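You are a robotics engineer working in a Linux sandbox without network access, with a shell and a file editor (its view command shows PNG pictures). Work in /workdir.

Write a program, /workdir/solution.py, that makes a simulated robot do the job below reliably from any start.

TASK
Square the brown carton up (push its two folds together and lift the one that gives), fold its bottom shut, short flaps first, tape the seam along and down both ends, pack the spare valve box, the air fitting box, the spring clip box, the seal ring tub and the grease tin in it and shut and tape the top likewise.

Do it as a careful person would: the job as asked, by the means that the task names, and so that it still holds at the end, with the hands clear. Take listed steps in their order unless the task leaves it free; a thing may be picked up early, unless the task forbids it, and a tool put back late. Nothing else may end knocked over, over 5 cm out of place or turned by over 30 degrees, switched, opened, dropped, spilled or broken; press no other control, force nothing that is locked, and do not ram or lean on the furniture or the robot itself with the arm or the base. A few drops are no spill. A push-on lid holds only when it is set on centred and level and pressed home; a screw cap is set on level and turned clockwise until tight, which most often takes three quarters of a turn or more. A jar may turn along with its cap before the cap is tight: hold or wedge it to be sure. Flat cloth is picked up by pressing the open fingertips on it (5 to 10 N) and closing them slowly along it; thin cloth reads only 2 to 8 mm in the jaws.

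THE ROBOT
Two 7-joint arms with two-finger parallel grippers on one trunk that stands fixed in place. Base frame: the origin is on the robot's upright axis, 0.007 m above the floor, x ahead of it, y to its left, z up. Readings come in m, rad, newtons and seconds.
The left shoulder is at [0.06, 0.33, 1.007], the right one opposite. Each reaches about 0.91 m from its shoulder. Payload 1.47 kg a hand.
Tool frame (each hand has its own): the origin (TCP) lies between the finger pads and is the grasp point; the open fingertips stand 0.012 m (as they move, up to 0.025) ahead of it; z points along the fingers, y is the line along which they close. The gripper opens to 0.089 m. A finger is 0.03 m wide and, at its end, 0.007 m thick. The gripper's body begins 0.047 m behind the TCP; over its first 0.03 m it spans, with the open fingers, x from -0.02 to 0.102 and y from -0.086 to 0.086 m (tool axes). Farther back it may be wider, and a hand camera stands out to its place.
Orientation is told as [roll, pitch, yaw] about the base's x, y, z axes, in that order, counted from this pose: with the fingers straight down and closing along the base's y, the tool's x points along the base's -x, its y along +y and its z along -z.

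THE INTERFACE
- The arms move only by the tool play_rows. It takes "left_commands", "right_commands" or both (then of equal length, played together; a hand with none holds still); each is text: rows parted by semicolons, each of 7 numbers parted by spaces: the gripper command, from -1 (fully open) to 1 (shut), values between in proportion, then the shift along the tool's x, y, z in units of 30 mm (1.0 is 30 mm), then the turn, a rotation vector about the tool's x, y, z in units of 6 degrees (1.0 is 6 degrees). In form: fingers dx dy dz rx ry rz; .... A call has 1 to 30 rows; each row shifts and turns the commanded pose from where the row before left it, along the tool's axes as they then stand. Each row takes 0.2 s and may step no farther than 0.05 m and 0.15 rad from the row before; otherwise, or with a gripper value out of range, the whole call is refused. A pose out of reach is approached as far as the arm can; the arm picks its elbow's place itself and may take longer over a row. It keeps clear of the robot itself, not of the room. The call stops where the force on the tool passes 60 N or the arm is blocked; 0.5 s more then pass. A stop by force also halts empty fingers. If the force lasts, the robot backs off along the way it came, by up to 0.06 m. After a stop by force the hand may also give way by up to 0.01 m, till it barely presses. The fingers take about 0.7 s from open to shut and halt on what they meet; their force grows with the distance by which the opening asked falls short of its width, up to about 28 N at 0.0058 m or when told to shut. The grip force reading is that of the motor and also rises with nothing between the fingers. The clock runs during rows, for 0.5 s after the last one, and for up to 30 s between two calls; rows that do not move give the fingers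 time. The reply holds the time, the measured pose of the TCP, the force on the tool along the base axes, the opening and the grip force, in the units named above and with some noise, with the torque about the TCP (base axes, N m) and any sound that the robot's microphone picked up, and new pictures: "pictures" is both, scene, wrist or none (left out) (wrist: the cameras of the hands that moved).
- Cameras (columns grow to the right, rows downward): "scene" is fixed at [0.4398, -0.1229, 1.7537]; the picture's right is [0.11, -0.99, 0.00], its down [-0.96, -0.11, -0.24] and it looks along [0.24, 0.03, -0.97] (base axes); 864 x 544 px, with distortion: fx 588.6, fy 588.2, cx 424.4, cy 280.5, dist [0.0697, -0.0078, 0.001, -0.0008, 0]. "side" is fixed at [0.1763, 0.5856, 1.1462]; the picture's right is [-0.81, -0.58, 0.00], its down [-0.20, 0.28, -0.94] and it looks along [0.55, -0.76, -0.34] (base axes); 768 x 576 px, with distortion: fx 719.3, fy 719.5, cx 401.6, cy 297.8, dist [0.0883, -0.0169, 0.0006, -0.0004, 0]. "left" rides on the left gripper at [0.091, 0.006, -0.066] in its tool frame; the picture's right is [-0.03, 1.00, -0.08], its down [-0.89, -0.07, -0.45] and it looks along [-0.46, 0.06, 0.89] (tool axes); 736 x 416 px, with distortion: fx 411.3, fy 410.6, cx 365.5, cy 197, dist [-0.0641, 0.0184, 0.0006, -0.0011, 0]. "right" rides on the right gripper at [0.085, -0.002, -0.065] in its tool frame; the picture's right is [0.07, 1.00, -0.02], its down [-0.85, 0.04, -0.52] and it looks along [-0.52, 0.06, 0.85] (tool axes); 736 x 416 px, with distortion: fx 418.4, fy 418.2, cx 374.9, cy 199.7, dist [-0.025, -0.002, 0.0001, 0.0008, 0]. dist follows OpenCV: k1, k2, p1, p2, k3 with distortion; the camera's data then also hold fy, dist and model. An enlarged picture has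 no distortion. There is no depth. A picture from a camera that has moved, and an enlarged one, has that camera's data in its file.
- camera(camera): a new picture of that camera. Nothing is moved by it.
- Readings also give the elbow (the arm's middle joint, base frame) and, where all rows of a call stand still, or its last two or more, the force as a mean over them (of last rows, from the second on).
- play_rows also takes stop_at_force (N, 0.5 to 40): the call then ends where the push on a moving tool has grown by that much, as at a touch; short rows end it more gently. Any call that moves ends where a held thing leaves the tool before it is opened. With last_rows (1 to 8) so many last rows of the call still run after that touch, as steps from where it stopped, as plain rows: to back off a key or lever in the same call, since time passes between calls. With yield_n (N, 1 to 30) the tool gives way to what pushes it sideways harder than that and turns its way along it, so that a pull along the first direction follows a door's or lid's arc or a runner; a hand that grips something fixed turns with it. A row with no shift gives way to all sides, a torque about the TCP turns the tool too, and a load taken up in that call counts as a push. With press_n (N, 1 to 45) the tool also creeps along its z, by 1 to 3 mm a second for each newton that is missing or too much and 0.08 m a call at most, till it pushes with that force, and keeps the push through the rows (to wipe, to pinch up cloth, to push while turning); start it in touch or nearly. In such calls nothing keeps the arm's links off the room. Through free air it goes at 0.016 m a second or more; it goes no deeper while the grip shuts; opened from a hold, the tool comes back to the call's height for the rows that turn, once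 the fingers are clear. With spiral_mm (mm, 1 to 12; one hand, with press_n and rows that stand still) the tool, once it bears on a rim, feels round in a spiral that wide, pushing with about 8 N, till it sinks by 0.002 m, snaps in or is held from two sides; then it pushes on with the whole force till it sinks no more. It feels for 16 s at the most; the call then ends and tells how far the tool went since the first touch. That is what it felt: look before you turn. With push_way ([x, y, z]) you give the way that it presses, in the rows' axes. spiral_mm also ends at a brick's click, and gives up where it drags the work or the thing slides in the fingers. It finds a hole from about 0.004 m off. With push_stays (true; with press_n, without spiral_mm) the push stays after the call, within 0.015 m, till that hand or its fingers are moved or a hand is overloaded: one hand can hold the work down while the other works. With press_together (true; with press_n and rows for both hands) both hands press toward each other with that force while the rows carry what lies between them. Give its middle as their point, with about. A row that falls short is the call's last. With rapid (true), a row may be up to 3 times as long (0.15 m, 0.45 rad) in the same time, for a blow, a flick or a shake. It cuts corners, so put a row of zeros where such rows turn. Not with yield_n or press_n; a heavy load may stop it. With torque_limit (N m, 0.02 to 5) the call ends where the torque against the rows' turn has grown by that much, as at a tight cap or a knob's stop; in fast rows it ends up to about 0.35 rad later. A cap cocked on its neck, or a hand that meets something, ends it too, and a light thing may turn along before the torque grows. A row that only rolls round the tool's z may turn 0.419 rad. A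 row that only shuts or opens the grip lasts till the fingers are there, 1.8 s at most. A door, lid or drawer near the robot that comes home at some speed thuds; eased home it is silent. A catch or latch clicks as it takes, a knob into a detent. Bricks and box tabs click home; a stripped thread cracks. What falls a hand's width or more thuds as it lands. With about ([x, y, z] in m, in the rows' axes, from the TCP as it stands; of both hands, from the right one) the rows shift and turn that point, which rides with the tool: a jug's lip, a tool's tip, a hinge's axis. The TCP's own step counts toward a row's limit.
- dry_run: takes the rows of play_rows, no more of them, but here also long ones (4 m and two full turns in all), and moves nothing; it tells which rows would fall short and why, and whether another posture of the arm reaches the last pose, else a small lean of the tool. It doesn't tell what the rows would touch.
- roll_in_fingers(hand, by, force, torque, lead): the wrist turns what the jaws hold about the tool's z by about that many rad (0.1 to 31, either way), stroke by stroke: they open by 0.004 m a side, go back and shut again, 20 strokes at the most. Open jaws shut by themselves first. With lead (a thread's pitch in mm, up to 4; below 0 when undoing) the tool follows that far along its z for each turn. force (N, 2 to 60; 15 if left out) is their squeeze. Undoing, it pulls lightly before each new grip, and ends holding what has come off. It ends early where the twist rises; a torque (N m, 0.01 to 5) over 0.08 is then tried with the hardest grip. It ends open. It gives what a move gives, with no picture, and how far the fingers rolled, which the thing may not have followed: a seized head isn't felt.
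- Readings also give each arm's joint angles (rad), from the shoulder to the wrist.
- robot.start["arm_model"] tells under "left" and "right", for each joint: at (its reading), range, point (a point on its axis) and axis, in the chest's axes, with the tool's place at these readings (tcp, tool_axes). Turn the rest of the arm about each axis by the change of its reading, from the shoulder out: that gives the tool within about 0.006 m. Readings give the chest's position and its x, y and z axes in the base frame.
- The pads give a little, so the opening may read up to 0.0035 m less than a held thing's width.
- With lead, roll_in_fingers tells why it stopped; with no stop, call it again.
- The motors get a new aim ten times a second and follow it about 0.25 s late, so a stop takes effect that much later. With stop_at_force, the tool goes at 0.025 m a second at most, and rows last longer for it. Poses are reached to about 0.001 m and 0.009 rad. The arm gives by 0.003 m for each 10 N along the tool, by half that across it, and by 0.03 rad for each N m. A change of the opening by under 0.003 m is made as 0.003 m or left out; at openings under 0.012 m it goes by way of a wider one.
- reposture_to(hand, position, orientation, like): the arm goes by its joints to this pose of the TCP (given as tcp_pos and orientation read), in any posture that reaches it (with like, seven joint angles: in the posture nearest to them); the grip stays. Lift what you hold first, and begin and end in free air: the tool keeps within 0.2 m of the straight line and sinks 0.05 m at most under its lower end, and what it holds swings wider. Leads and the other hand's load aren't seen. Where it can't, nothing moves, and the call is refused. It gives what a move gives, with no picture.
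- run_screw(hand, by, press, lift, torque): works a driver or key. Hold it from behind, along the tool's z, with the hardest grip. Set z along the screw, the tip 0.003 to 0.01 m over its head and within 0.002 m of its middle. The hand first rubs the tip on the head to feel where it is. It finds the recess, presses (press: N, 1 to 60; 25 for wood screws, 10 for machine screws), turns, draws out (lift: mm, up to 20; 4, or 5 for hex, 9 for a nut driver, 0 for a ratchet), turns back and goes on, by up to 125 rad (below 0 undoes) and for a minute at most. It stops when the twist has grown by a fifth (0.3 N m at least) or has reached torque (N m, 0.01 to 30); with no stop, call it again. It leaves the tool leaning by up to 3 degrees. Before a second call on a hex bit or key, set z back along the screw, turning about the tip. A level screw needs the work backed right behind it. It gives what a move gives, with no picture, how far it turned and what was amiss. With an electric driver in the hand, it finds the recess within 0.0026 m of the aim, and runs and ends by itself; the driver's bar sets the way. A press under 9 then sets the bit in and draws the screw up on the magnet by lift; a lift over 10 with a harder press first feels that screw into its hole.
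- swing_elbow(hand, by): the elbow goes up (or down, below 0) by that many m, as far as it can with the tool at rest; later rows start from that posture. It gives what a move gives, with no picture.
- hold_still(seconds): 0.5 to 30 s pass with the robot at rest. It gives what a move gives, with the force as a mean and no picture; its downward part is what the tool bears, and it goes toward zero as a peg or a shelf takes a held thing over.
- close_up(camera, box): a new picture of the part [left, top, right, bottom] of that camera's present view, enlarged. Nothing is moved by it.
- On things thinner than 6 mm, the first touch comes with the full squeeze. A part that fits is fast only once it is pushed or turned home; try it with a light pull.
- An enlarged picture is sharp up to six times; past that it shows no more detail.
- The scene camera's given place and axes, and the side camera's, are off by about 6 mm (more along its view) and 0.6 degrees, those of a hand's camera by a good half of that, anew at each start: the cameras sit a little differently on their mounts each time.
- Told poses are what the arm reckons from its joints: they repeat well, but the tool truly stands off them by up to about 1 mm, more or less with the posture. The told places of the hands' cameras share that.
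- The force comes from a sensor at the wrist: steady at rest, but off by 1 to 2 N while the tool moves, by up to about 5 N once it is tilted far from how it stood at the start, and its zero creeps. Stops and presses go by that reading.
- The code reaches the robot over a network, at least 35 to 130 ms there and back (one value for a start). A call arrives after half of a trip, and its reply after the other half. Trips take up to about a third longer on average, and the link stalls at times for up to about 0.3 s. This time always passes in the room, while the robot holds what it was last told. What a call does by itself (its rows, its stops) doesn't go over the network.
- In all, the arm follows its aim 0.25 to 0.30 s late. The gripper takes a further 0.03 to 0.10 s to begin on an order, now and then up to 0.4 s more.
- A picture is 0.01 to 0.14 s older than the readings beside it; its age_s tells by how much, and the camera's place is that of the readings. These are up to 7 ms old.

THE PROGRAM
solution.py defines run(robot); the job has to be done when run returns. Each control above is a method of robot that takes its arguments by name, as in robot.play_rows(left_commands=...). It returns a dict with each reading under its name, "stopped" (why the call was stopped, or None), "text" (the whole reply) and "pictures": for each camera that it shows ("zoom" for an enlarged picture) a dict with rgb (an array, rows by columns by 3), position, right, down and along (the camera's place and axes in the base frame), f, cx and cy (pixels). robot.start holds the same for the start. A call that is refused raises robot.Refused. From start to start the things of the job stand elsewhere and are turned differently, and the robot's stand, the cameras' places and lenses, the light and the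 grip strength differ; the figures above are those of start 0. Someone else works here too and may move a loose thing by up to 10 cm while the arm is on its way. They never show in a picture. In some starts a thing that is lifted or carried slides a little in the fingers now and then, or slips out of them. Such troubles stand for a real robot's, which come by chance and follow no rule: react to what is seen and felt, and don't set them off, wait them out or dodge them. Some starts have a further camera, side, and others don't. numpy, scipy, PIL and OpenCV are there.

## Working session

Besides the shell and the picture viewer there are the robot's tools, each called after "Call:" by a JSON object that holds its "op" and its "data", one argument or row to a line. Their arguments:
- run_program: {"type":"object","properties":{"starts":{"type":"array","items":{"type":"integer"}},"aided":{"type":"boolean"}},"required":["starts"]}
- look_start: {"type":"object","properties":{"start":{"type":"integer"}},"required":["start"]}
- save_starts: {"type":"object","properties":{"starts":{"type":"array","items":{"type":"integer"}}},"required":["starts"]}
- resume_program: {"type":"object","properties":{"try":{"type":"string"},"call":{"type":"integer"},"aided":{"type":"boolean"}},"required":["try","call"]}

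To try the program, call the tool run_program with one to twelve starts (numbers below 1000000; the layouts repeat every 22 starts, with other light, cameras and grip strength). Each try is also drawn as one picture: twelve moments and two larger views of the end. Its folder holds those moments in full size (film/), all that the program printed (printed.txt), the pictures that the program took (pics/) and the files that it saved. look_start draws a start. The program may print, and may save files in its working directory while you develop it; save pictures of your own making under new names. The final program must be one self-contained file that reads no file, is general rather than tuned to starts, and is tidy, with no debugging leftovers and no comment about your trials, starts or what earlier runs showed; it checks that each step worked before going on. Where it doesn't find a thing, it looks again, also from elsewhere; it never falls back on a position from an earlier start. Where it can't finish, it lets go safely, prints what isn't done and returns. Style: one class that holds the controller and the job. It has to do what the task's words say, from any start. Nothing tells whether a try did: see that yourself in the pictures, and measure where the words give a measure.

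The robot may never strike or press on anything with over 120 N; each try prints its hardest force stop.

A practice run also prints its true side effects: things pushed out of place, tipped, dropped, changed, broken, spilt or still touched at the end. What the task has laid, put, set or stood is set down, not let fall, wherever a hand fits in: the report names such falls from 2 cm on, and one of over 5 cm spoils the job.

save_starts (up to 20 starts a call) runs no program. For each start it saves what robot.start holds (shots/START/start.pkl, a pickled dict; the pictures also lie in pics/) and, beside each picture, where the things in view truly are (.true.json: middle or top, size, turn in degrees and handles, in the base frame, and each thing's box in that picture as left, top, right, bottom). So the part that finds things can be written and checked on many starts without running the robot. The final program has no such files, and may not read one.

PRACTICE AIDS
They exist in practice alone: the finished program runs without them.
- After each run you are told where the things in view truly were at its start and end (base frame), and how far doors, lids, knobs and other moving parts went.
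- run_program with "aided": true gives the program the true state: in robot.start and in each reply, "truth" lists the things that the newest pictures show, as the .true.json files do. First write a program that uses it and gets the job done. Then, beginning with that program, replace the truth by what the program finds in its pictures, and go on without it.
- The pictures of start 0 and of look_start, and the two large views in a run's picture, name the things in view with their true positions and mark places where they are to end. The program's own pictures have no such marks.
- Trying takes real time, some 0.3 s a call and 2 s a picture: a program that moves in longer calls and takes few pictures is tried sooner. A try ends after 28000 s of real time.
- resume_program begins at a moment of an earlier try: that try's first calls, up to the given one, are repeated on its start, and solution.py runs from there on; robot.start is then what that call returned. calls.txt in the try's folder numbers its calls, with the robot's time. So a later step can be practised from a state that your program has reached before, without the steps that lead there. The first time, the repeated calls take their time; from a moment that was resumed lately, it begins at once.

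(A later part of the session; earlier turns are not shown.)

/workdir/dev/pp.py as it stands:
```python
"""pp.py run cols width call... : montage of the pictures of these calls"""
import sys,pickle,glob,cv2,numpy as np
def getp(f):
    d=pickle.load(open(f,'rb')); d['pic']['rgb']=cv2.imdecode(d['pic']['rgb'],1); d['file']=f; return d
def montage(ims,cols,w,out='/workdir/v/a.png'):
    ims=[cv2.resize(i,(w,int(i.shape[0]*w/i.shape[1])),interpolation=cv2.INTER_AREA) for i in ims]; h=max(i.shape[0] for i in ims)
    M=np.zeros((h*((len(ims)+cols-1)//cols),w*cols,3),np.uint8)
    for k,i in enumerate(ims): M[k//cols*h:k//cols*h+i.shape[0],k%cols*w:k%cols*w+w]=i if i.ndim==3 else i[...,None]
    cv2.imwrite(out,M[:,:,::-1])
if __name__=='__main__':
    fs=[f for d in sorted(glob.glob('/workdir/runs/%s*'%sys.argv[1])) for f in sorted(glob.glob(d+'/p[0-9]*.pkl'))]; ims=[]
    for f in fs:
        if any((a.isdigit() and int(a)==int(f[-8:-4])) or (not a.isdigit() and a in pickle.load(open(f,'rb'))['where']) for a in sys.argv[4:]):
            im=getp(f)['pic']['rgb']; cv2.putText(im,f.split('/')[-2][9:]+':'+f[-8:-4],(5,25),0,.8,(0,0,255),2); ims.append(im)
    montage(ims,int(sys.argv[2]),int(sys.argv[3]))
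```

```bash
cd /workdir && wc -l src/*.py && cat src/a_head.py
```

```text
   360 src/a_head.py
   234 src/b_ctl.py
   365 src/c_see.py
  1002 src/d_job.py
     4 src/e_run.py
  1965 total
"""Squares up a carton, shuts and tapes its bottom, packs five items, and shuts and tapes its top.

Lengths are in metres and angles in degrees. A pose is a pair: position and rotation matrix. A heading is a
level direction, counted from the base's x axis.
"""
import itertools

import cv2
import numpy as np
from scipy.optimize import least_squares
from scipy.spatial import KDTree
from scipy.spatial.transform import Rotation

X, Y, Z = np.eye(3)
DOWN = np.diag([-1.0, 1.0, -1.0])
RING = np.array([(np.cos(angle), np.sin(angle), 0) for angle in np.arange(48) * np.pi / 24])
HANDS = ("left", "right")

# The robot.
OPEN = 0.0888
STIFFNESS = 1150.0  # N/m at the tool
TIP = np.array([0, 0, 0.024])  # the end of the shut fingers, in the tool frame
LENS = np.array([0.088, 0, -0.066])
STRETCH = 0.014  # how much farther a stretched arm gets than what counts as its reach
PITCHES = (10, 25, 40)  # at which the left hand can take an item from the table
POSTURE_PIN = [0.19, 0.87, 1.08, 1.91, -1.95, 1.31, 0.54]
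POSTURE_TAPE = [-0.73, 0.6, 0.9, 1.3, 0.46, 1.1, 1.87]
POSTURE_ROLL = [-1.3, 0.6, 0.5, 2.5, 2.3, 1.3, 2.6]
POSTURE_TIP = {"left": [0.45, 0.46, -0.33, 2.03, 2.11, 1.19, -2.25],
               "right": [0.16, 0.8, -0.72, 1.69, 1.83, 1.86, -2.08]}

# The carton: half its inside length and width, its board and flaps, and the height of its walls' middle
# over the table in each of the three ways in which it rests.
HALF_LENGTH, HALF_WIDTH, BOARD, FLAP = 0.12, 0.085, 0.0036, 0.086
HALF_HEIGHT = 0.0505  # from the walls' middle to the hinge of a long flap
SHORT_DROP = 0.004  # how much lower the short flaps are hinged
ON_SIDE, ON_FLAPS, ON_BOTTOM = 0.0886, 0.1365, 0.0525
ACROSS = 90  # the heading of its length for work from both ends

# The tape gun's frame: the origin is the roller's middle, x points from the handle toward the roller, and z is
# up while the gun lies on its side.
GUN_HALF_WIDTH = 0.029
GUN_GRIP, GUN_PITCH = np.array([-0.190, 0.033, 0.002]), 38
GUN_MIDDLE, GUN_END = np.array([-0.1415, 0.0505, 0]), np.array([-0.272, 0.033, 0])
GUN_HUB, HUB_RADIUS, ROLL_RADIUS = np.array([-0.105, 0.0595, 0.029]), 0.0352, 0.053
GUN_HANDLE, HANDLE_SIZE = np.array([-0.229, 0.033, 0]), (0.132, 0.02, 0.028)
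GUN_PARTS = (-0.105, 0.06, 0.11, 0.11), (-0.15, 0.033, 0.3, 0.022), (-0.08, 0.012, 0.19, 0.05)  # x, y, length, width
ROLLER = 0.0115
GUN_GIVE = 0.0014  # m/N by which the wrist gives to a push on the roller square to the handle

# Colours: a range of hues and the least saturation, in a picture that is balanced to show the table white.
BROWN, PALE_BROWN, RED = ((15, 45), 0.22), ((15, 45), 0.13), ((-45, 15), 0.18)
YELLOW, GREEN, BLUE = ((37, 85), 0.15), ((100, 195), 0.11), ((200, 250), 0.25)
# Where the tape gun's red ends and its tape's brown begins depends on the light.
GUN_REDS = ((-45, 3), 0.28), ((-45, 11), 0.18), ((-45, 16), 0.18), ((-45, 21), 0.18)

# Items are sought up to this x, and from this y on; to the right of that lies the tape gun.
FAR_END, GUN_SIDE = 1.0, -0.4

# The items in the order of packing. size: usual length, width and height. slot: where it is set down, along and
# across the carton. turn, pitch: how the hand stands there. lead: how far ahead of its middle it is gripped.
# sweep: how far along and at what pitch the fingers then push it over to the wall, where they do not fit when open.
TUB = "seal ring tub"
ITEMS = {
    "spare valve box": dict(size=(0.095, 0.046, 0.038), round=False, colour=BLUE,
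                            slot=(0.059, -0.002), turn=0, pitch=4, lead=0.018, sweep=(0.059, -2)),
    "spring clip box": dict(size=(0.080, 0.044, 0.030), round=False, colour=GREEN,
                            slot=(-0.047, -0.002), turn=0, pitch=18, lead=-0.018, sweep=(-0.049, 22)),
    TUB: dict(size=(0.050, 0.050, 0.040), round=True, colour=None,
              slot=(0.018, 0.002), turn=43, pitch=16, lead=0, sweep=None),
    "air fitting box": dict(size=(0.075, 0.050, 0.034), round=False, colour=YELLOW,
                            slot=(-0.057, 0.027), turn=39, pitch=25, lead=-0.012, sweep=None),
    "grease tin": dict(size=(0.052, 0.052, 0.032), round=True, colour=RED,
                       slot=(0.074, 0.027), turn=-40, pitch=-12, lead=0, sweep=None),
}


def unit(vector):
    return np.asarray(vector, float) / np.linalg.norm(vector)


def sin(angle):
    return np.sin(np.radians(angle))


def cos(angle):
    return np.cos(np.radians(angle))


def wrap(angle):
    return (angle + 180) % 360 - 180


def level(heading):
    return np.array([cos(heading), sin(heading), 0])


def heading_of(vector):
    return np.degrees(np.arctan2(vector[1], vector[0]))


def turn(axis, angle):
    return Rotation.from_rotvec(unit(axis) * np.radians(angle)).as_matrix()


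def tool(heading, pitch=0, roll=0):
    """Fingers down and the camera toward heading; pitch swings the fingers that way, roll to the left of it."""
    return turn(Z, heading) @ turn(X, roll) @ turn(Y, -pitch) @ np.diag([1.0, -1.0, -1.0])


def placed(point, rotation, spot=TIP):
    """The pose that brings a spot of the tool to a point."""
    return point - rotation @ spot, rotation


def shifted(pose, by):
    return pose[0] + by, pose[1]


def resting(hand):
    """The pose in which an arm is up and out of the way, and its camera overlooks its side of the table."""
    return np.array([0.52, 0.24 if hand == "left" else -0.47, 1.27]), tool(0, 37)


def grip_on_gun(x=0, y=0, z=0, sag=0):
    """The hand's pose in the gun's frame, after the gun has slid, and has sagged about the fingertips."""
    return placed(GUN_GRIP + [x, y, z] + tool(0, GUN_PITCH) @ TIP, tool(0, GUN_PITCH + sag))


def viewing(point, heading, slant, distance):
    """The pose in which a hand's camera looks at a point from a distance; slant counts from straight down."""
    return placed(point + distance * (cos(slant) * Z - sin(slant) * level(heading)), tool(heading, slant + 31), LENS)


def touching(point, normal, rotation):
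    """The pose in which the shut fingers just touch a surface at a point."""
    way = -rotation.T @ normal
    corner = np.append(np.clip(4 * way[:2], -1, 1) * [0.010, 0.002], TIP[2] - 0.005)
    return placed(point, rotation, corner + 0.005 * way)


def distance_to(thing, points):
    """How far points are from an upright box or cylinder."""
    local = (np.atleast_2d(points) - thing["foot"]) @ turn(Z, thing["heading"])
    half = np.array(thing["size"][:2]) / 2
    if thing["round"]:
        aside = np.linalg.norm(local[:, :2], axis=1) - half[0]
    else:
        beyond = np.abs(local[:, :2]) - half
        aside = np.linalg.norm(np.maximum(beyond, 0), axis=1) + np.minimum(beyond.max(axis=1), 0)
    return np.maximum(aside, local[:, 2] - thing["size"][2])


def block(foot, heading, size, is_round=False):
    """An upright box or cylinder: the middle of its foot, its heading, and its length, width and height."""
    return dict(foot=np.array(foot), heading=heading, size=np.array(size), round=is_round)


def outline_of(thing):
    """Points round the foot of an upright box or cylinder."""
    points = RING if thing["round"] else RING / np.abs(RING).max(axis=1, keepdims=True)
    return thing["foot"] + (points * thing["size"] / 2) @ turn(Z, thing["heading"]).T


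def hand_points(pose, opening):
    """The outermost points of a hand: fingers, knuckles, body, camera and wrist."""
    spots = []
    for side in (1, -1):
        for x in (-0.0155, 0, 0.0155):
            spots += [(x, side * (opening / 2 + 0.0065), 0.022), (x, side * (opening / 2 + 0.0125), 0.008),
                      (x, side * opening / 2, 0.022)]
        spots += [(0, side * (0.054 + 0.38 * opening), -0.055), (-0.056, side * 0.017, -0.082),
                  (0.11, side * 0.021, -0.07), (0, side * 0.05, -0.16), (side * 0.05, 0, -0.16)]
    return pose[0] + np.array(spots) @ pose[1].T


def project(picture, points):
    """The pixels at which a picture shows points."""
    axes = np.array([picture["right"], picture["down"], picture["along"]])
    local = (points - np.asarray(picture["position"])) @ axes.T
    x, y = local[..., 0] / local[..., 2], local[..., 1] / local[..., 2]
    k1, k2, p1, p2, k3 = picture.get("dist", np.zeros(5))
    r2 = x * x + y * y
    gain = 1 + r2 * (k1 + r2 * (k2 + r2 * k3))
    u = x * gain + 2 * p1 * x * y + p2 * (r2 + 2 * x * x)
    v = y * gain + p1 * (r2 + 2 * y * y) + 2 * p2 * x * y
    return np.stack([picture["f"] * u + picture["cx"], picture.get("fy", picture["f"]) * v + picture["cy"]], -1)


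def rays(picture, pixels):
    """The directions in which a picture's pixels look."""
    lens = np.array([[picture["f"], 0, picture["cx"]], [0, picture.get("fy", picture["f"]), picture["cy"]], [0, 0, 1]])
    pixels = np.asarray(pixels, float).reshape(-1, 1, 2)
    flat = cv2.undistortPoints(pixels, lens, np.asarray(picture.get("dist", np.zeros(5)), float)).reshape(-1, 2)
    return flat @ np.array([picture["right"], picture["down"]]) + picture["along"]


def on_level(picture, pixels, height):
    """The points at a height that a picture shows at pixels."""
    ways = rays(picture, pixels)
    return picture["position"] + ways * (height - picture["position"][2]) / ways[:, 2:]


def remounted(picture, error):
    """A picture with its camera shifted and turned (in rad) along its own axes."""
    axes = np.array([picture["right"], picture["down"], picture["along"]])
    right, down, along = Rotation.from_rotvec(error[3:]).as_matrix() @ axes
    return dict(picture, position=picture["position"] + error[:3] @ axes, right=right, down=down, along=along)


def mount_error(pictures):
    """The shift and turn of a camera with which its rays to the features that its pictures share come to meet."""
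    sift, pairs = cv2.SIFT_create(contrastThreshold=0.015), {}
    features = [sift.detectAndCompute(cv2.cvtColor(picture["rgb"], cv2.COLOR_RGB2GRAY), None) for picture in pictures]
    for a, b in itertools.combinations(range(len(pictures)), 2):
        pixels = [(features[a][0][best.queryIdx].pt, features[b][0][best.trainIdx].pt)
                  for best, second in cv2.BFMatcher().knnMatch(features[a][1], features[b][1], 2)
                  if best.distance < 0.75 * second.distance]
        if pixels:
            pairs[a, b] = np.array(pixels) - 0.25  # SIFT tells its places a quarter of a pixel too far on
    spread = np.repeat([0.0035, 0.006], 3)

    def misses(error, slack):
        views, terms = [remounted(picture, error) for picture in pictures], [0.3 * error / spread]
        for (a, b), pixels in pairs.items():
            base = unit(views[a]["position"] - views[b]["position"])
            ways = np.array([rays(views[a], pixels[:, 0]), rays(views[b], pixels[:, 1])])
            normals = np.cross(ways, base)
            gaps = views[a]["f"] * np.sum(normals[0] * ways[1], axis=1) / np.linalg.norm(normals, axis=(0, 2))
            terms.append(gaps / np.hypot(slack, gaps))
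        return np.concatenate(terms)

    error = np.zeros(6)
    for slack in (6, 2, 0.7):
        error = least_squares(misses, error, args=(slack,), x_scale=spread).x
    return error


def table_colour(picture, height):
    """The table's colour in a picture: that of the palest spots on it that are not overexposed."""
    grid = itertools.product(np.arange(0.55, 0.85, 0.01), np.arange(-0.65, 0.3, 0.01), [height])
    pixels = project(picture, np.array(list(grid)))
    columns, rows = pixels[in_view(picture, pixels)].astype(int).T
    colours = picture["rgb"][rows, columns]
    pale = 0.85 * np.percentile(colours.min(axis=1), 85)
    colours = sorted(colours[colours.max(axis=1) < 250], key=min)
    return np.median(colours[-max(40, sum(min(colour) >= pale for colour in colours)):], axis=0)


def balanced(picture, white):
    """A picture with a copy added in which a colour counts as white; what is overexposed takes on no tint."""
    colours = picture["rgb"] / white
    colours = np.where(picture["rgb"] > 250, colours.max(axis=2, keepdims=True), colours)
    return dict(picture, balanced=cv2.GaussianBlur(colours.astype(np.float32), (0, 0), 0.8))


def sample(picture, pixels):
    """The colours at a grid of pixels, with the table's colour as white."""
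    return cv2.remap(picture["balanced"], pixels.astype(np.float32), None, cv2.INTER_LINEAR,
                     borderMode=cv2.BORDER_REPLICATE)


def in_view(picture, pixels, margin=3):
    return np.all((pixels > margin) & (pixels < np.array(picture["rgb"].shape[1::-1]) - 1 - margin), axis=-1)


def coloured(colours, hues, saturation):
    """Which of a grid of colours lie in a range of hues and are saturated enough."""
    hue, strength, value = cv2.split(cv2.cvtColor(colours, cv2.COLOR_RGB2HSV))
    return ((hue - hues[0]) % 360 < hues[1] - hues[0]) & (strength > saturation) & (strength * value > 0.05)


def brown_share(picture, points):
    """The share of points at which a picture shows brown."""
    return coloured(sample(picture, project(picture, points[None])), *BROWN).mean()


def patches(picture, hues, saturation):
    """The outlines of the patches of a colour, the largest first."""
    mask = cv2.morphologyEx(coloured(picture["balanced"], hues, saturation).astype(np.uint8), cv2.MORPH_CLOSE, None)
    cv2.drawContours(mask, cv2.findContours(mask, cv2.RETR_EXTERNAL, cv2.CHAIN_APPROX_NONE)[0], -1, 1, cv2.FILLED)
    mask = cv2.morphologyEx(mask, cv2.MORPH_OPEN, cv2.getStructuringElement(cv2.MORPH_ELLIPSE, (9, 9)))
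    outlines = cv2.findContours(mask, cv2.RETR_EXTERNAL, cv2.CHAIN_APPROX_NONE)[0]
    return [sharpened(picture, outline[:, 0].astype(float), np.ptp)
            for outline in sorted(outlines, key=cv2.contourArea, reverse=True) if in_view(picture, outline).sum() > 45]


def sharpened(picture, outline, measure):
    """An outline, moved to where a measure of colour drops most steeply, and without the picture's border."""
    normals = (np.roll(outline, 3, axis=0) - np.roll(outline, -3, axis=0))[:, ::-1] * [1, -1]
    normals /= np.linalg.norm(normals, axis=1, keepdims=True) + 1e-9
    lines = outline[:, None] + np.arange(-3, 2.1, 0.2)[:, None] * normals[:, None]
    inner, outer = (measure(sample(picture, lines + by * normals[:, None]), axis=2) for by in (-1, 1))
    return lines[np.arange(len(outline)), np.argmax(inner - outer, axis=1)][in_view(picture, outline)]


def corners_of(thing):
    """Points that span an upright box or cylinder."""
    foot = outline_of(thing) if thing["round"] else outline_of(thing)[6::12]
    return np.vstack([foot, foot + thing["size"][2] * Z])


def rims_of(thing):
    """Points that span the cylinder that lies across a box and fills it."""
    rims = np.vstack([RING[:, [0, 2, 1]] + side * Y + Z for side in (1, -1)])
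    return thing["foot"] + (rims * thing["size"] / 2) @ turn(Z, thing["heading"]).T


def spread_of(picture, outline, height):
    """The middle, the length and width, and the heading of the rectangle round an outline at a height."""
    middle, sides, heading = cv2.minAreaRect(on_level(picture, outline, height)[:, :2].astype(np.float32))
    return middle, sorted(sides, reverse=True), heading + 90 * (sides[0] < sides[1])


def best_of(fits):
    return max(fits, key=lambda fit: fit["share"], default=None)


def silhouette(picture, corners):
    """The polygon as which a picture, once rid of its distortion, shows a convex body."""
    pixels = project({**picture, "dist": np.zeros(5)}, corners)
    return pixels[cv2.convexHull(pixels.astype(np.float32), returnPoints=False)[:, 0]]


def fit_shape(sights, shape, guesses, spread):
    """Fits a convex body to outlines, each given with its picture.

    shape turns numbers into the body's corners; they are sought about each of the guesses, give or take spread.
    Returns the best numbers, and the share of the body's silhouette that the first outline bears out.
    """
    sights = [(picture, project({**picture, "dist": np.zeros(5)}, picture["position"] + rays(picture, outline)))
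              for picture, outline in sights if len(outline)]

    def misses(numbers, guess, slack):
        terms = [0.5 * (numbers - guess) / spread]
        for picture, outline in sights:
            polygon = silhouette(picture, shape(*numbers))
            normals = (np.roll(polygon, -1, axis=0) - polygon)[:, ::-1] * [1, -1]
            normals /= np.linalg.norm(normals, axis=1, keepdims=True)
            gaps = np.max(outline @ normals.T - np.sum(polygon * normals, axis=1), axis=1)
            terms.append(gaps / np.hypot(slack, gaps))
        return np.concatenate(terms)

    def fit(guess):
        numbers = np.array(guess, float)
        for slack in (25, 6, 1.5):
            numbers = least_squares(misses, numbers, args=(guess, slack), x_scale=spread, max_nfev=25).x
        return numbers

    def share(numbers, picture, outline):
        polygon = silhouette(picture, shape(*numbers))
        rim = np.vstack([np.linspace(a, b, int(np.linalg.norm(b - a)) + 1)
                         for a, b in zip(polygon, np.roll(polygon, 1, axis=0))])
        gaps = KDTree(outline).query(rim)[0]
        return np.mean(np.exp(-(gaps / (2.5 + len(rim) / 500)) ** 2))

    if not sights:
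        return guesses[0], 0
    best = max(map(fit, guesses), key=lambda numbers: sum(share(numbers, *sight) for sight in sights))
    return best, share(best, *sights[0])
```

```bash
cd /workdir && cat src/c_see.py
```

```text
    # --------------------------------------------------------------------------------- finding things in pictures

    def find_edges(self, pictures):
        """Finds the table's front and left edge: lines at its height across which all pictures show a step.

        The step has to be sharp, or it is a shadow's.
        """
        def steps(heading, distances, stretch):
            points = distances[:, None, None] * level(heading) + stretch[:, None] * level(heading + 90) + self.table * Z
            total, count = 0, 1
            for picture in pictures:
                pixels = [project(picture, points + by * level(heading)) for by in (0.004, -0.004)]
                inner, outer = (np.log(sample(picture, side) + 0.02) for side in pixels)
                plain = (in_view(picture, pixels[1]) & (np.ptp([inner, outer], axis=3).max(axis=0) < 0.3))[..., None]
                total, count = total + plain * np.clip(inner - outer, -0.3, 0.3), count + plain
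            step = np.pad(np.linalg.norm(cv2.blur(total / count, (7, 3)), axis=2), ((5, 5), (0, 0)), mode="edge")
            return np.percentile(step[5:-5] - (step[10:] + step[:-10]) / 2, 35, axis=1)

        twists, distances, stretch = np.arange(-12, 12.1, 1), np.arange(0.42, 0.6, 0.002), np.arange(-0.06, 0.3, 0.004)
        scores = np.array([steps(twist, distances, stretch - 0.5 * sin(twist)) for twist in twists])
        row, column = np.unravel_index(scores.argmax(), scores.shape)
        twist, front = twists[row], distances[column]
        distances = level(twist - 90) @ [0.6, 0.22, 0] - np.arange(0, 0.4, 0.002)
        scores = steps(twist - 90, distances, front + np.arange(0.02, 0.36, 0.004))
        left = distances[np.argmax(scores > 0.4 * scores.max())] - 0.004
        self.edges = [(level(twist), front), (level(twist - 90), left)]

    def find_item(self, picture, name):
        """An item as a picture shows it on the table, or None. Glare pales it, so several saturations are tried."""
        kind, found = ITEMS[name], []
        if not kind["colour"]:
            return self.find_by_lid(picture, *kind["size"][1:])
        hues, saturation = kind["colour"]
        for outline in (outline for part in (1, 2, 0.6) for outline in patches(picture, hues, part * saturation)):
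            found += self.fit_item(picture, outline, kind)
            if any(item["share"] > 0.88 for item in found):
                break
        return best_of(found)

    def fit_item(self, picture, outline, kind):
        """The ways in which an item can rest on the table so as to show an outline.

        A round item that may be on its side counts as an upright one that is wide enough to contain it.
        """
        length, width, height = kind["size"]
        (x, y), sides, heading = spread_of(picture, outline, self.table + height / 2)
        if not (0.7 * length < sides[0] < 2.2 * length and self.inside_table(np.array([x, y, 0])) > -0.01
                and x < FAR_END and y > GUN_SIDE):
            return
        for on_side in (False, True):
            def item(x, y, heading, scale):
                across, up = width * scale, height * (1 if kind["round"] else scale)
                size = (length * scale, up, across) if on_side else (length * scale, across, up)
                return block((x, y, self.table), heading, size, kind["round"])

            def shape(*numbers):
                return (rims_of if kind["round"] and on_side else corners_of)(item(*numbers))

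            twists = [0] if kind["round"] and not on_side else (0, 45, 90, 135)
            guesses = [(x, y, heading + twist, 1) for twist in twists]
            numbers, share = fit_shape([(picture, outline)], shape, guesses, (0.03, 0.03, 60, 0.04))
            found = dict(item(*numbers), share=share - 0.2 * on_side * (not kind["round"]))
            if kind["round"] and (on_side or not kind["colour"]):
                found["size"] = np.array([1.3 * width, 1.3 * width, height])
            if share > 0.7 and abs(numbers[3] - 1) < 0.18:
                yield found

    def white_spots(self, picture, height):
        """Samples a picture on a grid at a height over the table.

        Returns the grid, where it is white, and a function that gives the brightness at a radius round its points.
        """
        grid = np.moveaxis(np.mgrid[0.44:FAR_END:0.002, GUN_SIDE:0.55:0.002, 0:1][..., 0], 0, -1)
        grid += (self.table + height) * Z
        pixels = project(picture, grid)
        colours = sample(picture, pixels)
        brightness = np.log(colours.min(axis=2) + 0.02)
        white = in_view(picture, pixels) & ~coloured(colours, (0, 360), 0.3) & ~coloured(colours, (-25, 70), 0.16)
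        white = (cv2.blur(white * 1.0, (17, 17)) > 0.9) & (cv2.blur(brightness, (17, 17)) > -0.5)

        def around(radius):
            shifts = [np.column_stack([np.eye(2), way[1::-1] * radius / 0.002]) for way in RING[::2]]
            return np.array([cv2.warpAffine(brightness, shift, brightness.shape[::-1]) for shift in shifts])

        return grid, white & (self.inside_table(grid) > 0), around

    def find_by_lid(self, picture, width, height):
        """An upright tub, by the disc at its height that looks most like a white lid with lettering, or None."""
        def lid(x, y, scale):
            return [x, y, self.table + height] + scale * width / 2 * RING

        grid, white, around = self.white_spots(picture, height)
        radii, rim = np.arange(0.023, 0.028, 0.001), around(0.021)
        steps = np.array([np.clip(around(r - 0.002) - around(r + 0.002), -0.1, 0.1).mean(axis=0) for r in radii])
        lettering = np.clip(np.median(rim, axis=0) - cv2.blur(around(0)[0], (13, 13)), -0.15, 0.15)
        scores = (steps + 0.25 * lettering - 0.2 * rim.std(axis=0)) * white
        size, row, column = np.unravel_index(scores.argmax(), scores.shape)
        self.dbg = scores.max()
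        if scores.max() < 0.082:
            return None
        outline = sharpened(picture, project(picture, grid[row, column] + radii[size] * RING), np.min)
        (x, y, scale), share = fit_shape([(picture, outline)], lid, [(*grid[row, column, :2], 1)], (0.03, 0.03, 0.04))
        tub = block((x, y, self.table), 0, (scale * width, scale * width, height), True)
        return tub if share > 0.5 and abs(scale - 1) < 0.18 else None

    def fit_white_patch(self, picture, name):
        """The fits of a white item, however it lies, to the patch that stands out best from the shadow round it."""
        grid, white, around = self.white_spots(picture, 0.025)
        points, steps = grid.reshape(-1, 3), 0
        for radius in np.arange(0.018, 0.034, 0.003):
            steps = np.clip(around(radius) - around(radius + 0.003), steps, 0.1)
        scores = (cv2.blur(steps.mean(axis=0), (3, 3)) * white * (self.inside_table(grid) > 0.03)).ravel()
        for other in self.others(name):
            scores[distance_to(other, points - 0.025 * Z) < 0.015] = 0
        if scores.max() < 0.07:
            return []
        spokes = np.array([np.outer(np.arange(0.013, 0.043, 0.0005), level(heading)) for heading in range(360)])
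        pixels = project(picture, points[scores.argmax()] + spokes)
        brightness = sample(picture, pixels).min(axis=2)
        edges = np.argmax(brightness[:, :-4] - brightness[:, 4:], axis=1) + 2
        return self.fit_item(picture, pixels[range(360), edges], ITEMS[name])

    def fit_carton(self, pictures, shape, guesses, spread):
        """Fits a shape of the carton to what is brown in the pictures; it is sought about the largest patch too."""
        fits = []
        for colour in (BROWN, PALE_BROWN):
            sights = [(picture, patches(picture, *colour)) for picture in pictures]
            if sights[0][1]:
                seen = [(picture, np.vstack(outlines)[::2]) for picture, outlines in sights if outlines]
                fits.append(fit_shape(seen, shape, guesses(sights[0][1][0].mean(axis=0)), spread))
        numbers, share = max(fits, key=lambda fit: fit[1], default=(None, 0))
        self.dbg = share, fits and shape(*numbers)
        if share < 0.5:
            return None
        self.foot, self.heading = np.array([*numbers[:2], self.table]), numbers[2]
        return numbers[3]

    def find_sleeve(self, *pictures):
        """Finds the carton while it lies on a long wall; returns the angle by which it is open, or None."""
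        def shape(x, y, heading, angle, sag):
            angle = min(angle, 130)
            rise = 2 * HALF_WIDTH * np.array([-cos(angle), 0, sin(angle)]) + BOARD * Z
            foot = np.array([(along * (HALF_LENGTH + BOARD * sin(angle) - 0.001), across * ON_FLAPS, BOARD)
                             for along in (1, -1) for across in (1, -1)])
            return [x, y, self.table - sag] + np.vstack([foot, foot + rise]) @ turn(Z, heading).T

        def guesses(pixel):
            return [(*(on_level(pictures[0], pixel, self.table + 2 * HALF_WIDTH * sin(angle))[0]
                       + HALF_WIDTH * cos(angle) * level(heading))[:2], heading, angle, 0)
                    for heading in (65, 90, 115) for angle in (2, 35, 85)]

        return self.fit_carton(pictures, shape, guesses, (0.05, 0.05, 30, 30, 0.004))

    def find_carton(self, picture, shut):
        """Finds the carton while it stands; returns by how much it is out of square, or None."""
        height = self.middle + (HALF_HEIGHT + BOARD / 2 if shut else ON_FLAPS - 0.002)

        def shape(x, y, heading, shear, splay):
            foot = np.array([along * (HALF_LENGTH + BOARD) * X + across * (HALF_WIDTH + BOARD) * level(90 + shear)
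                             for along in (1, -1) for across in (1, -1)])
            return [x, y, self.table] + np.vstack([foot, foot * (1 + splay) + height * Z]) @ turn(Z, heading).T

        def guesses(pixel):
            x, y, _ = on_level(picture, pixel, self.table + height)[0]
            expected = (*self.foot[:2], self.heading, 0, 0)
            return [expected] + [(x, y, self.heading + twist, 0, 0) for twist in (-40, 0, 40)]

        return self.fit_carton([picture], shape, guesses, (0.05, 0.05, 30, 0.5 if shut else 10, 0.02))

    def find_gun_parts(self, picture, height):
        """The fits of the tape gun's red hub, and those of its red handle, to what a picture shows; the best first."""
        middle, hubs, handles = self.table + height, [], []

        def hub(x, y):
            return [x, y, middle + GUN_HUB[2]] + HUB_RADIUS * RING

        def handle(x, y, heading):
            return corners_of(block([x, y, middle - HANDLE_SIZE[2] / 2], heading, HANDLE_SIZE))

        for outline in (outline for red in GUN_REDS for outline in patches(picture, *red)):
            place, (length, width), heading = spread_of(picture, outline, middle + 0.02)
            if place[1] < -0.9:  # beside the table
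                continue
            if 0.04 < length < 0.16 and width < 0.6 * length:
                handles.append(fit_shape([(picture, outline)], handle, [(*place, heading)], (0.05, 0.05, 30)))
            if 0.05 < length < 0.09:
                guesses = [place + by * level(heading + 90)[:2] for by in (0, 0.02, -0.02)]
                hubs.append(fit_shape([(picture, outline)], hub, guesses, (0.05, 0.05)))
        self.dbg = hubs, handles
        return [sorted(fits, key=lambda fit: -fit[1]) for fits in (hubs, handles)]

    def find_gun(self, picture, handle_seen=0):
        """The pose of the tape gun if it lies on either side and at least that share of its handle is seen, or None."""
        middle, (hubs, handles) = self.table + GUN_HALF_WIDTH, self.find_gun_parts(picture, GUN_HALF_WIDTH)
        handles = [numbers for numbers, share in handles if share >= handle_seen]
        hubs = [(centre, share) for centre, share in hubs
                if brown_share(picture, [*centre, middle + GUN_HUB[2]] + 0.045 * RING) > 0.27]  # tape lies round it
        for (centre, share), (x, y, heading) in itertools.product(hubs, handles):
            # While the gun lies hub down, its side plate hides most of the hub.
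            for twist, (flip, least_share) in itertools.product((0, 180), ((0, 0.4), (180, 0.22))):
                axes = turn(Z, heading + twist) @ turn(X, flip)
                origin = np.append(centre - (axes @ GUN_HUB)[:2], middle)
                misfit = np.abs(([x, y, middle] - origin) @ axes - GUN_HANDLE)
                if share > least_share and misfit[0] < 0.07 and misfit[1] < 0.015:
                    return origin, axes
        return None

    def find_standing_gun(self, picture):
        """Roughly the pose of the tape gun if it stands on edge, by its handle and the tape ahead of that, or None."""
        for ((x, y, heading), share), twist in itertools.product(self.find_gun_parts(picture, 0.045)[1], (0, 180)):
            axes = turn(Z, heading + twist) @ turn(X, 90)
            origin = [x, y, self.table + 0.045] - axes @ (GUN_HANDLE + 0.015 * X)
            roll = origin + (GUN_HUB * [1, 1, 0] + 0.02 * RING) @ axes.T
            beside_carton = distance_to(self.standing_carton(), roll).min() > 0
            if share > 0.33 and beside_carton and brown_share(picture, roll) > 0.6:
                return origin, axes
        return None

    def find_gun_in_hand(self, picture):
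        """How far the gun seems to have slid and sagged in the fingers, by its hub, or None."""
        position, rotation = self.pose("right")

        def hub(*slip):
            place, axes = grip_on_gun(*slip)
            return position + (GUN_HUB + HUB_RADIUS * RING - place) @ axes @ rotation.T

        fits = [fit_shape([(picture, outline)], hub, [(0, 0, 0, 4)], (0.005, 0.002, 0.0003, 5))
                for red in GUN_REDS for outline in patches(picture, *red)[:2]]
        fits = [fit for fit in fits if np.all(np.abs(fit[0]) < (0.014, 0.005, 0.008, 16))]
        slip, share = max(fits, key=lambda fit: fit[1], default=(None, 0))
        return slip if share > 0.2 else None

    def shows_tape(self, picture, places):
        """Whether a picture shows a band unlike the card to both sides at all these places, each along and down."""
        top, fine = self.middle + HALF_HEIGHT + BOARD / 2, np.arange(-0.004, 0.005, 0.001)
        contrasts = []
        for along, down in places:
            points = np.array([[self.at(along, across + by, top - down) for by in fine]
                               for across in (-0.036, -0.012, 0.012, 0.036)])
            bands = np.log(sample(picture, project(picture, points)).mean(axis=1) + 0.02)
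            contrasts.append(np.linalg.norm([-0.5, 0.5, 0.5, -0.5] @ bands))
        self.dbg = contrasts
        return min(contrasts) > 0.065

    # --------------------------------------------------------------------------------------------------- looking

    def picture(self, camera, open_hand=True):
        """A picture with its camera's place and colours corrected."""
        if camera in HANDS and open_hand and self.opening[camera] < OPEN:
            self.fingers(camera, OPEN)
        picture = self.call("camera", camera=camera)["pictures"][camera]
        if camera not in self.whites:
            self.whites[camera] = table_colour(picture, self.table)
        return remounted(balanced(picture, self.whites[camera]), self.mounts.get(camera, np.zeros(6)))

    def pictures_from(self, hand, *poses):
        """Pictures from one pose after another, for as long as they are asked for; the scene camera's comes last."""
        for pose in poses:
            self.travel(hand, pose)
            yield self.picture(hand)
        self.rest(hand)
        yield self.picture("scene")

    def calibrate(self, hand):
        """Finds how far a hand's camera is off its given place, by views from several sides, which it returns."""
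        point = np.array([0.64, 0.12 if hand == "left" else -0.42, self.table])
        views = ((45, 25, 0.5), (60, 0, 0.42), (0, -20, 0.36), (0, 0, 0.3),
                 (0, 28, 0.34), (-60, 0, 0.42), (-45, 25, 0.5))
        poses = [viewing(point, *view) for view in views] + [resting(hand)]
        pictures = list(itertools.islice(self.pictures_from(hand, *poses), len(poses)))
        self.mounts[hand] = mount_error(pictures)
        return [remounted(picture, self.mounts[hand]) for picture in pictures]

    def look_for_items(self):
        """Finds the items that are not yet packed."""
        missing, pictures = [name for name in ITEMS if name not in self.packed], []
        views = ((0.78, 0.1, 0, 18), (0.58, 0.12, 0, 0), (0.7, 0.02, -50, 10), (0.68, 0.25, 50, 0))
        poses = [viewing(np.array([x, y, self.table]), heading, slant, 0.5) for x, y, heading, slant in views]
        for picture in self.pictures_from("left", resting("left"), *poses):
            pictures.append(picture)
            found = {name: item for name in missing if (item := self.find_item(picture, name))}
            self.items.update(found)
            missing = [name for name in missing if name not in found]
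            if not missing:
                return
        if missing == [TUB]:
            fits = [fit for picture in pictures[:-1] for fit in self.fit_white_patch(picture, TUB)]
            if fits:
                self.items[TUB] = best_of(fits)
                return
        raise RuntimeError("not found: " + ", ".join(missing))

    def look_closely(self, hand, name, pose):
        """Measures an item from just short of a pose, and stays there; returns False if it has been moved."""
        near, before = shifted(pose, 0.03 * Z - 0.075 * pose[1][:, 2]), self.items[name]["foot"]
        self.travel(hand, near)
        item = self.find_item(self.picture(hand), name)
        if item and np.linalg.norm(item["foot"] - before) < 0.015:
            self.items[name] = item
            return True
        self.rest(hand)
        self.look_for_items()
        if np.linalg.norm(self.items[name]["foot"] - before) > 0.005:
            return False
        self.travel(hand, near)
        return True

    def overlook_carton(self):
        """Pictures of the work spot from above, the first from straight above."""
        yield from self.pictures_from("right", (self.spot + [-0.05, -0.04, 0.52], tool(0, 33)),
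                                      viewing(self.spot + 0.1 * Z, 50, 20, 0.5), resting("right"))
        raise RuntimeError("the carton was not found as it should be")

    def look_at_sleeve(self):
        """Finds the lying carton and returns how far it is open, which shows best from the left."""
        self.rest("left")
        for picture in self.overlook_carton():
            angle = self.find_sleeve(picture, self.picture("left"))
            if angle is not None:
                return angle

    def look_at_carton(self, shut):
        self.rest("left")
        for picture in self.overlook_carton():
            if self.find_carton(picture, shut) is not None:
                return picture

    def look_at_seam(self):
        """Finds the shut carton past the left hand, which holds it."""
        top = self.at(-0.02, 0, self.middle + HALF_HEIGHT)
        pictures = self.pictures_from("right", viewing(top, 55, 28, 0.4), viewing(top, 35, 32, 0.44))
        if all(self.find_carton(picture, shut=True) is None for picture in pictures):
            raise RuntimeError("the carton was not found shut")

    def look_for_gun(self):
        views, pictures = ((0.8, -0.58, 0, 20), (0.68, -0.65, -40, 5), (0.75, -0.3, 35, 22)), []
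        poses = [viewing(np.array([x, y, self.table]), heading, slant, 0.5) for x, y, heading, slant in views]
        for picture in self.pictures_from("right", resting("right"), *poses):
            pictures.append(picture)
            self.gun = self.find_gun(picture, handle_seen=0.4)
            if self.gun:
                return
        guesses = (find(picture) for find in (self.find_standing_gun, self.find_gun) for picture in pictures)
        self.gun = next(filter(None, guesses), None)
        if not self.gun:
            raise RuntimeError("the tape gun was not found")

    def look_closely_at_gun(self):
        """Measures the gun from above its handle; returns False if it is seen to have been moved."""
        self.travel("right", shifted(self.holding_gun(self.gun), 0.1 * Z))
        before, self.gun = self.gun, self.find_gun(self.picture("right")) or self.gun
        return np.linalg.norm(self.gun[0] - before[0]) < 0.025

    def tape_is_laid(self):
        """Whether tape is seen all along the seam and down both ends."""
        if not self.shows_tape(self.look_at_carton(shut=True), [(along, 0) for along in np.linspace(-0.11, 0.11, 12)]):
            return False
        for hand, end, across, heading in (("left", 1, 0.11, -65), ("right", -1, -0.15, 62)):
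            self.travel(hand, placed(self.at(0.265 * end + 0.015, across, self.middle + 0.25), tool(heading, 68), LENS))
            picture = self.picture(hand)
            self.rest(hand)
            if not self.shows_tape(picture, [(end * (HALF_LENGTH + BOARD), down) for down in (0.016, 0.032, 0.052)]):
                return False
        return True
```

```bash
cd /workdir && head -40 runs/085_start189/log.txt; sed -n 48,75p runs/085_start189/calls.txt | cut -c1-160; python3 dev/pp.py 085_start189 3 520 59 61 63 65 67 69 71 2>&1 | tail -3
```

```text
STEP 0 get_bearings call 0 t 0
  37 sleeve 2.2 [647 -269] 91.4 share 0.93 {}
  45 gun ('[659 -688]', -29, 1)
  45 table 0.7606 [ 0.6264 -0.0813  0.7606] [(-6, 0.498), (-96, -0.438)]
STEP 1 make_room call 45 t 65
! 55 what the left hand held has slipped out park:1229<put_aside:1131<rearrange:1104
  61 no seal ring tub
  63 no seal ring tub
  65 no seal ring tub
  67 no seal ring tub
  69 no seal ring tub
  71 no seal ring tub
! 71 not found: seal ring tub look_for_items:886<make_room:1093
  74 no seal ring tub
  76 no seal ring tub
  78 no seal ring tub
  80 no seal ring tub
  82 no seal ring tub
  84 no seal ring tub
! 84 not found: seal ring tub look_for_items:886<make_room:1093
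  87 no seal ring tub
  89 no seal ring tub
  91 no seal ring tub
  93 no seal ring tub
  95 no seal ring tub
  97 no seal ring tub
! 97 not found: seal ring tub look_for_items:886<make_room:1093
  100 no seal ring tub
  102 no seal ring tub
  104 no seal ring tub
  106 no seal ring tub
  108 no seal ring tub
  110 no seal ring tub
  123 no seal ring tub
  125 no seal ring tub
  127 no seal ring tub
  129 no seal ring tub
  131 no seal ring tub
  133 no seal ring tub
! 133 not found: seal ring tub look_for_items:886<make_room:1093
48 70.4 s camera
49 73.8 s reposture_to
50 73.8 s camera
51 75.5 s play_rows
52 77.4 s play_rows
53 79.0 s play_rows
54 80.2 s play_rows
55 83.3 s play_rows
56 83.4 s camera
57 83.5 s camera
58 85.5 s play_rows
59 87.8 s reposture_to
60 89.2 s play_rows
61 89.2 s camera
62 92.2 s reposture_to
63 92.2 s camera
64 93.9 s reposture_to
65 93.9 s camera
66 96.7 s reposture_to
67 96.7 s camera
68 100.1 s reposture_to
69 100.2 s camera
70 102.3 s reposture_to
71 102.4 s camera
72 104.6 s camera
73 104.6 s camera
74 104.7 s camera
75 107.6 s reposture_to
```

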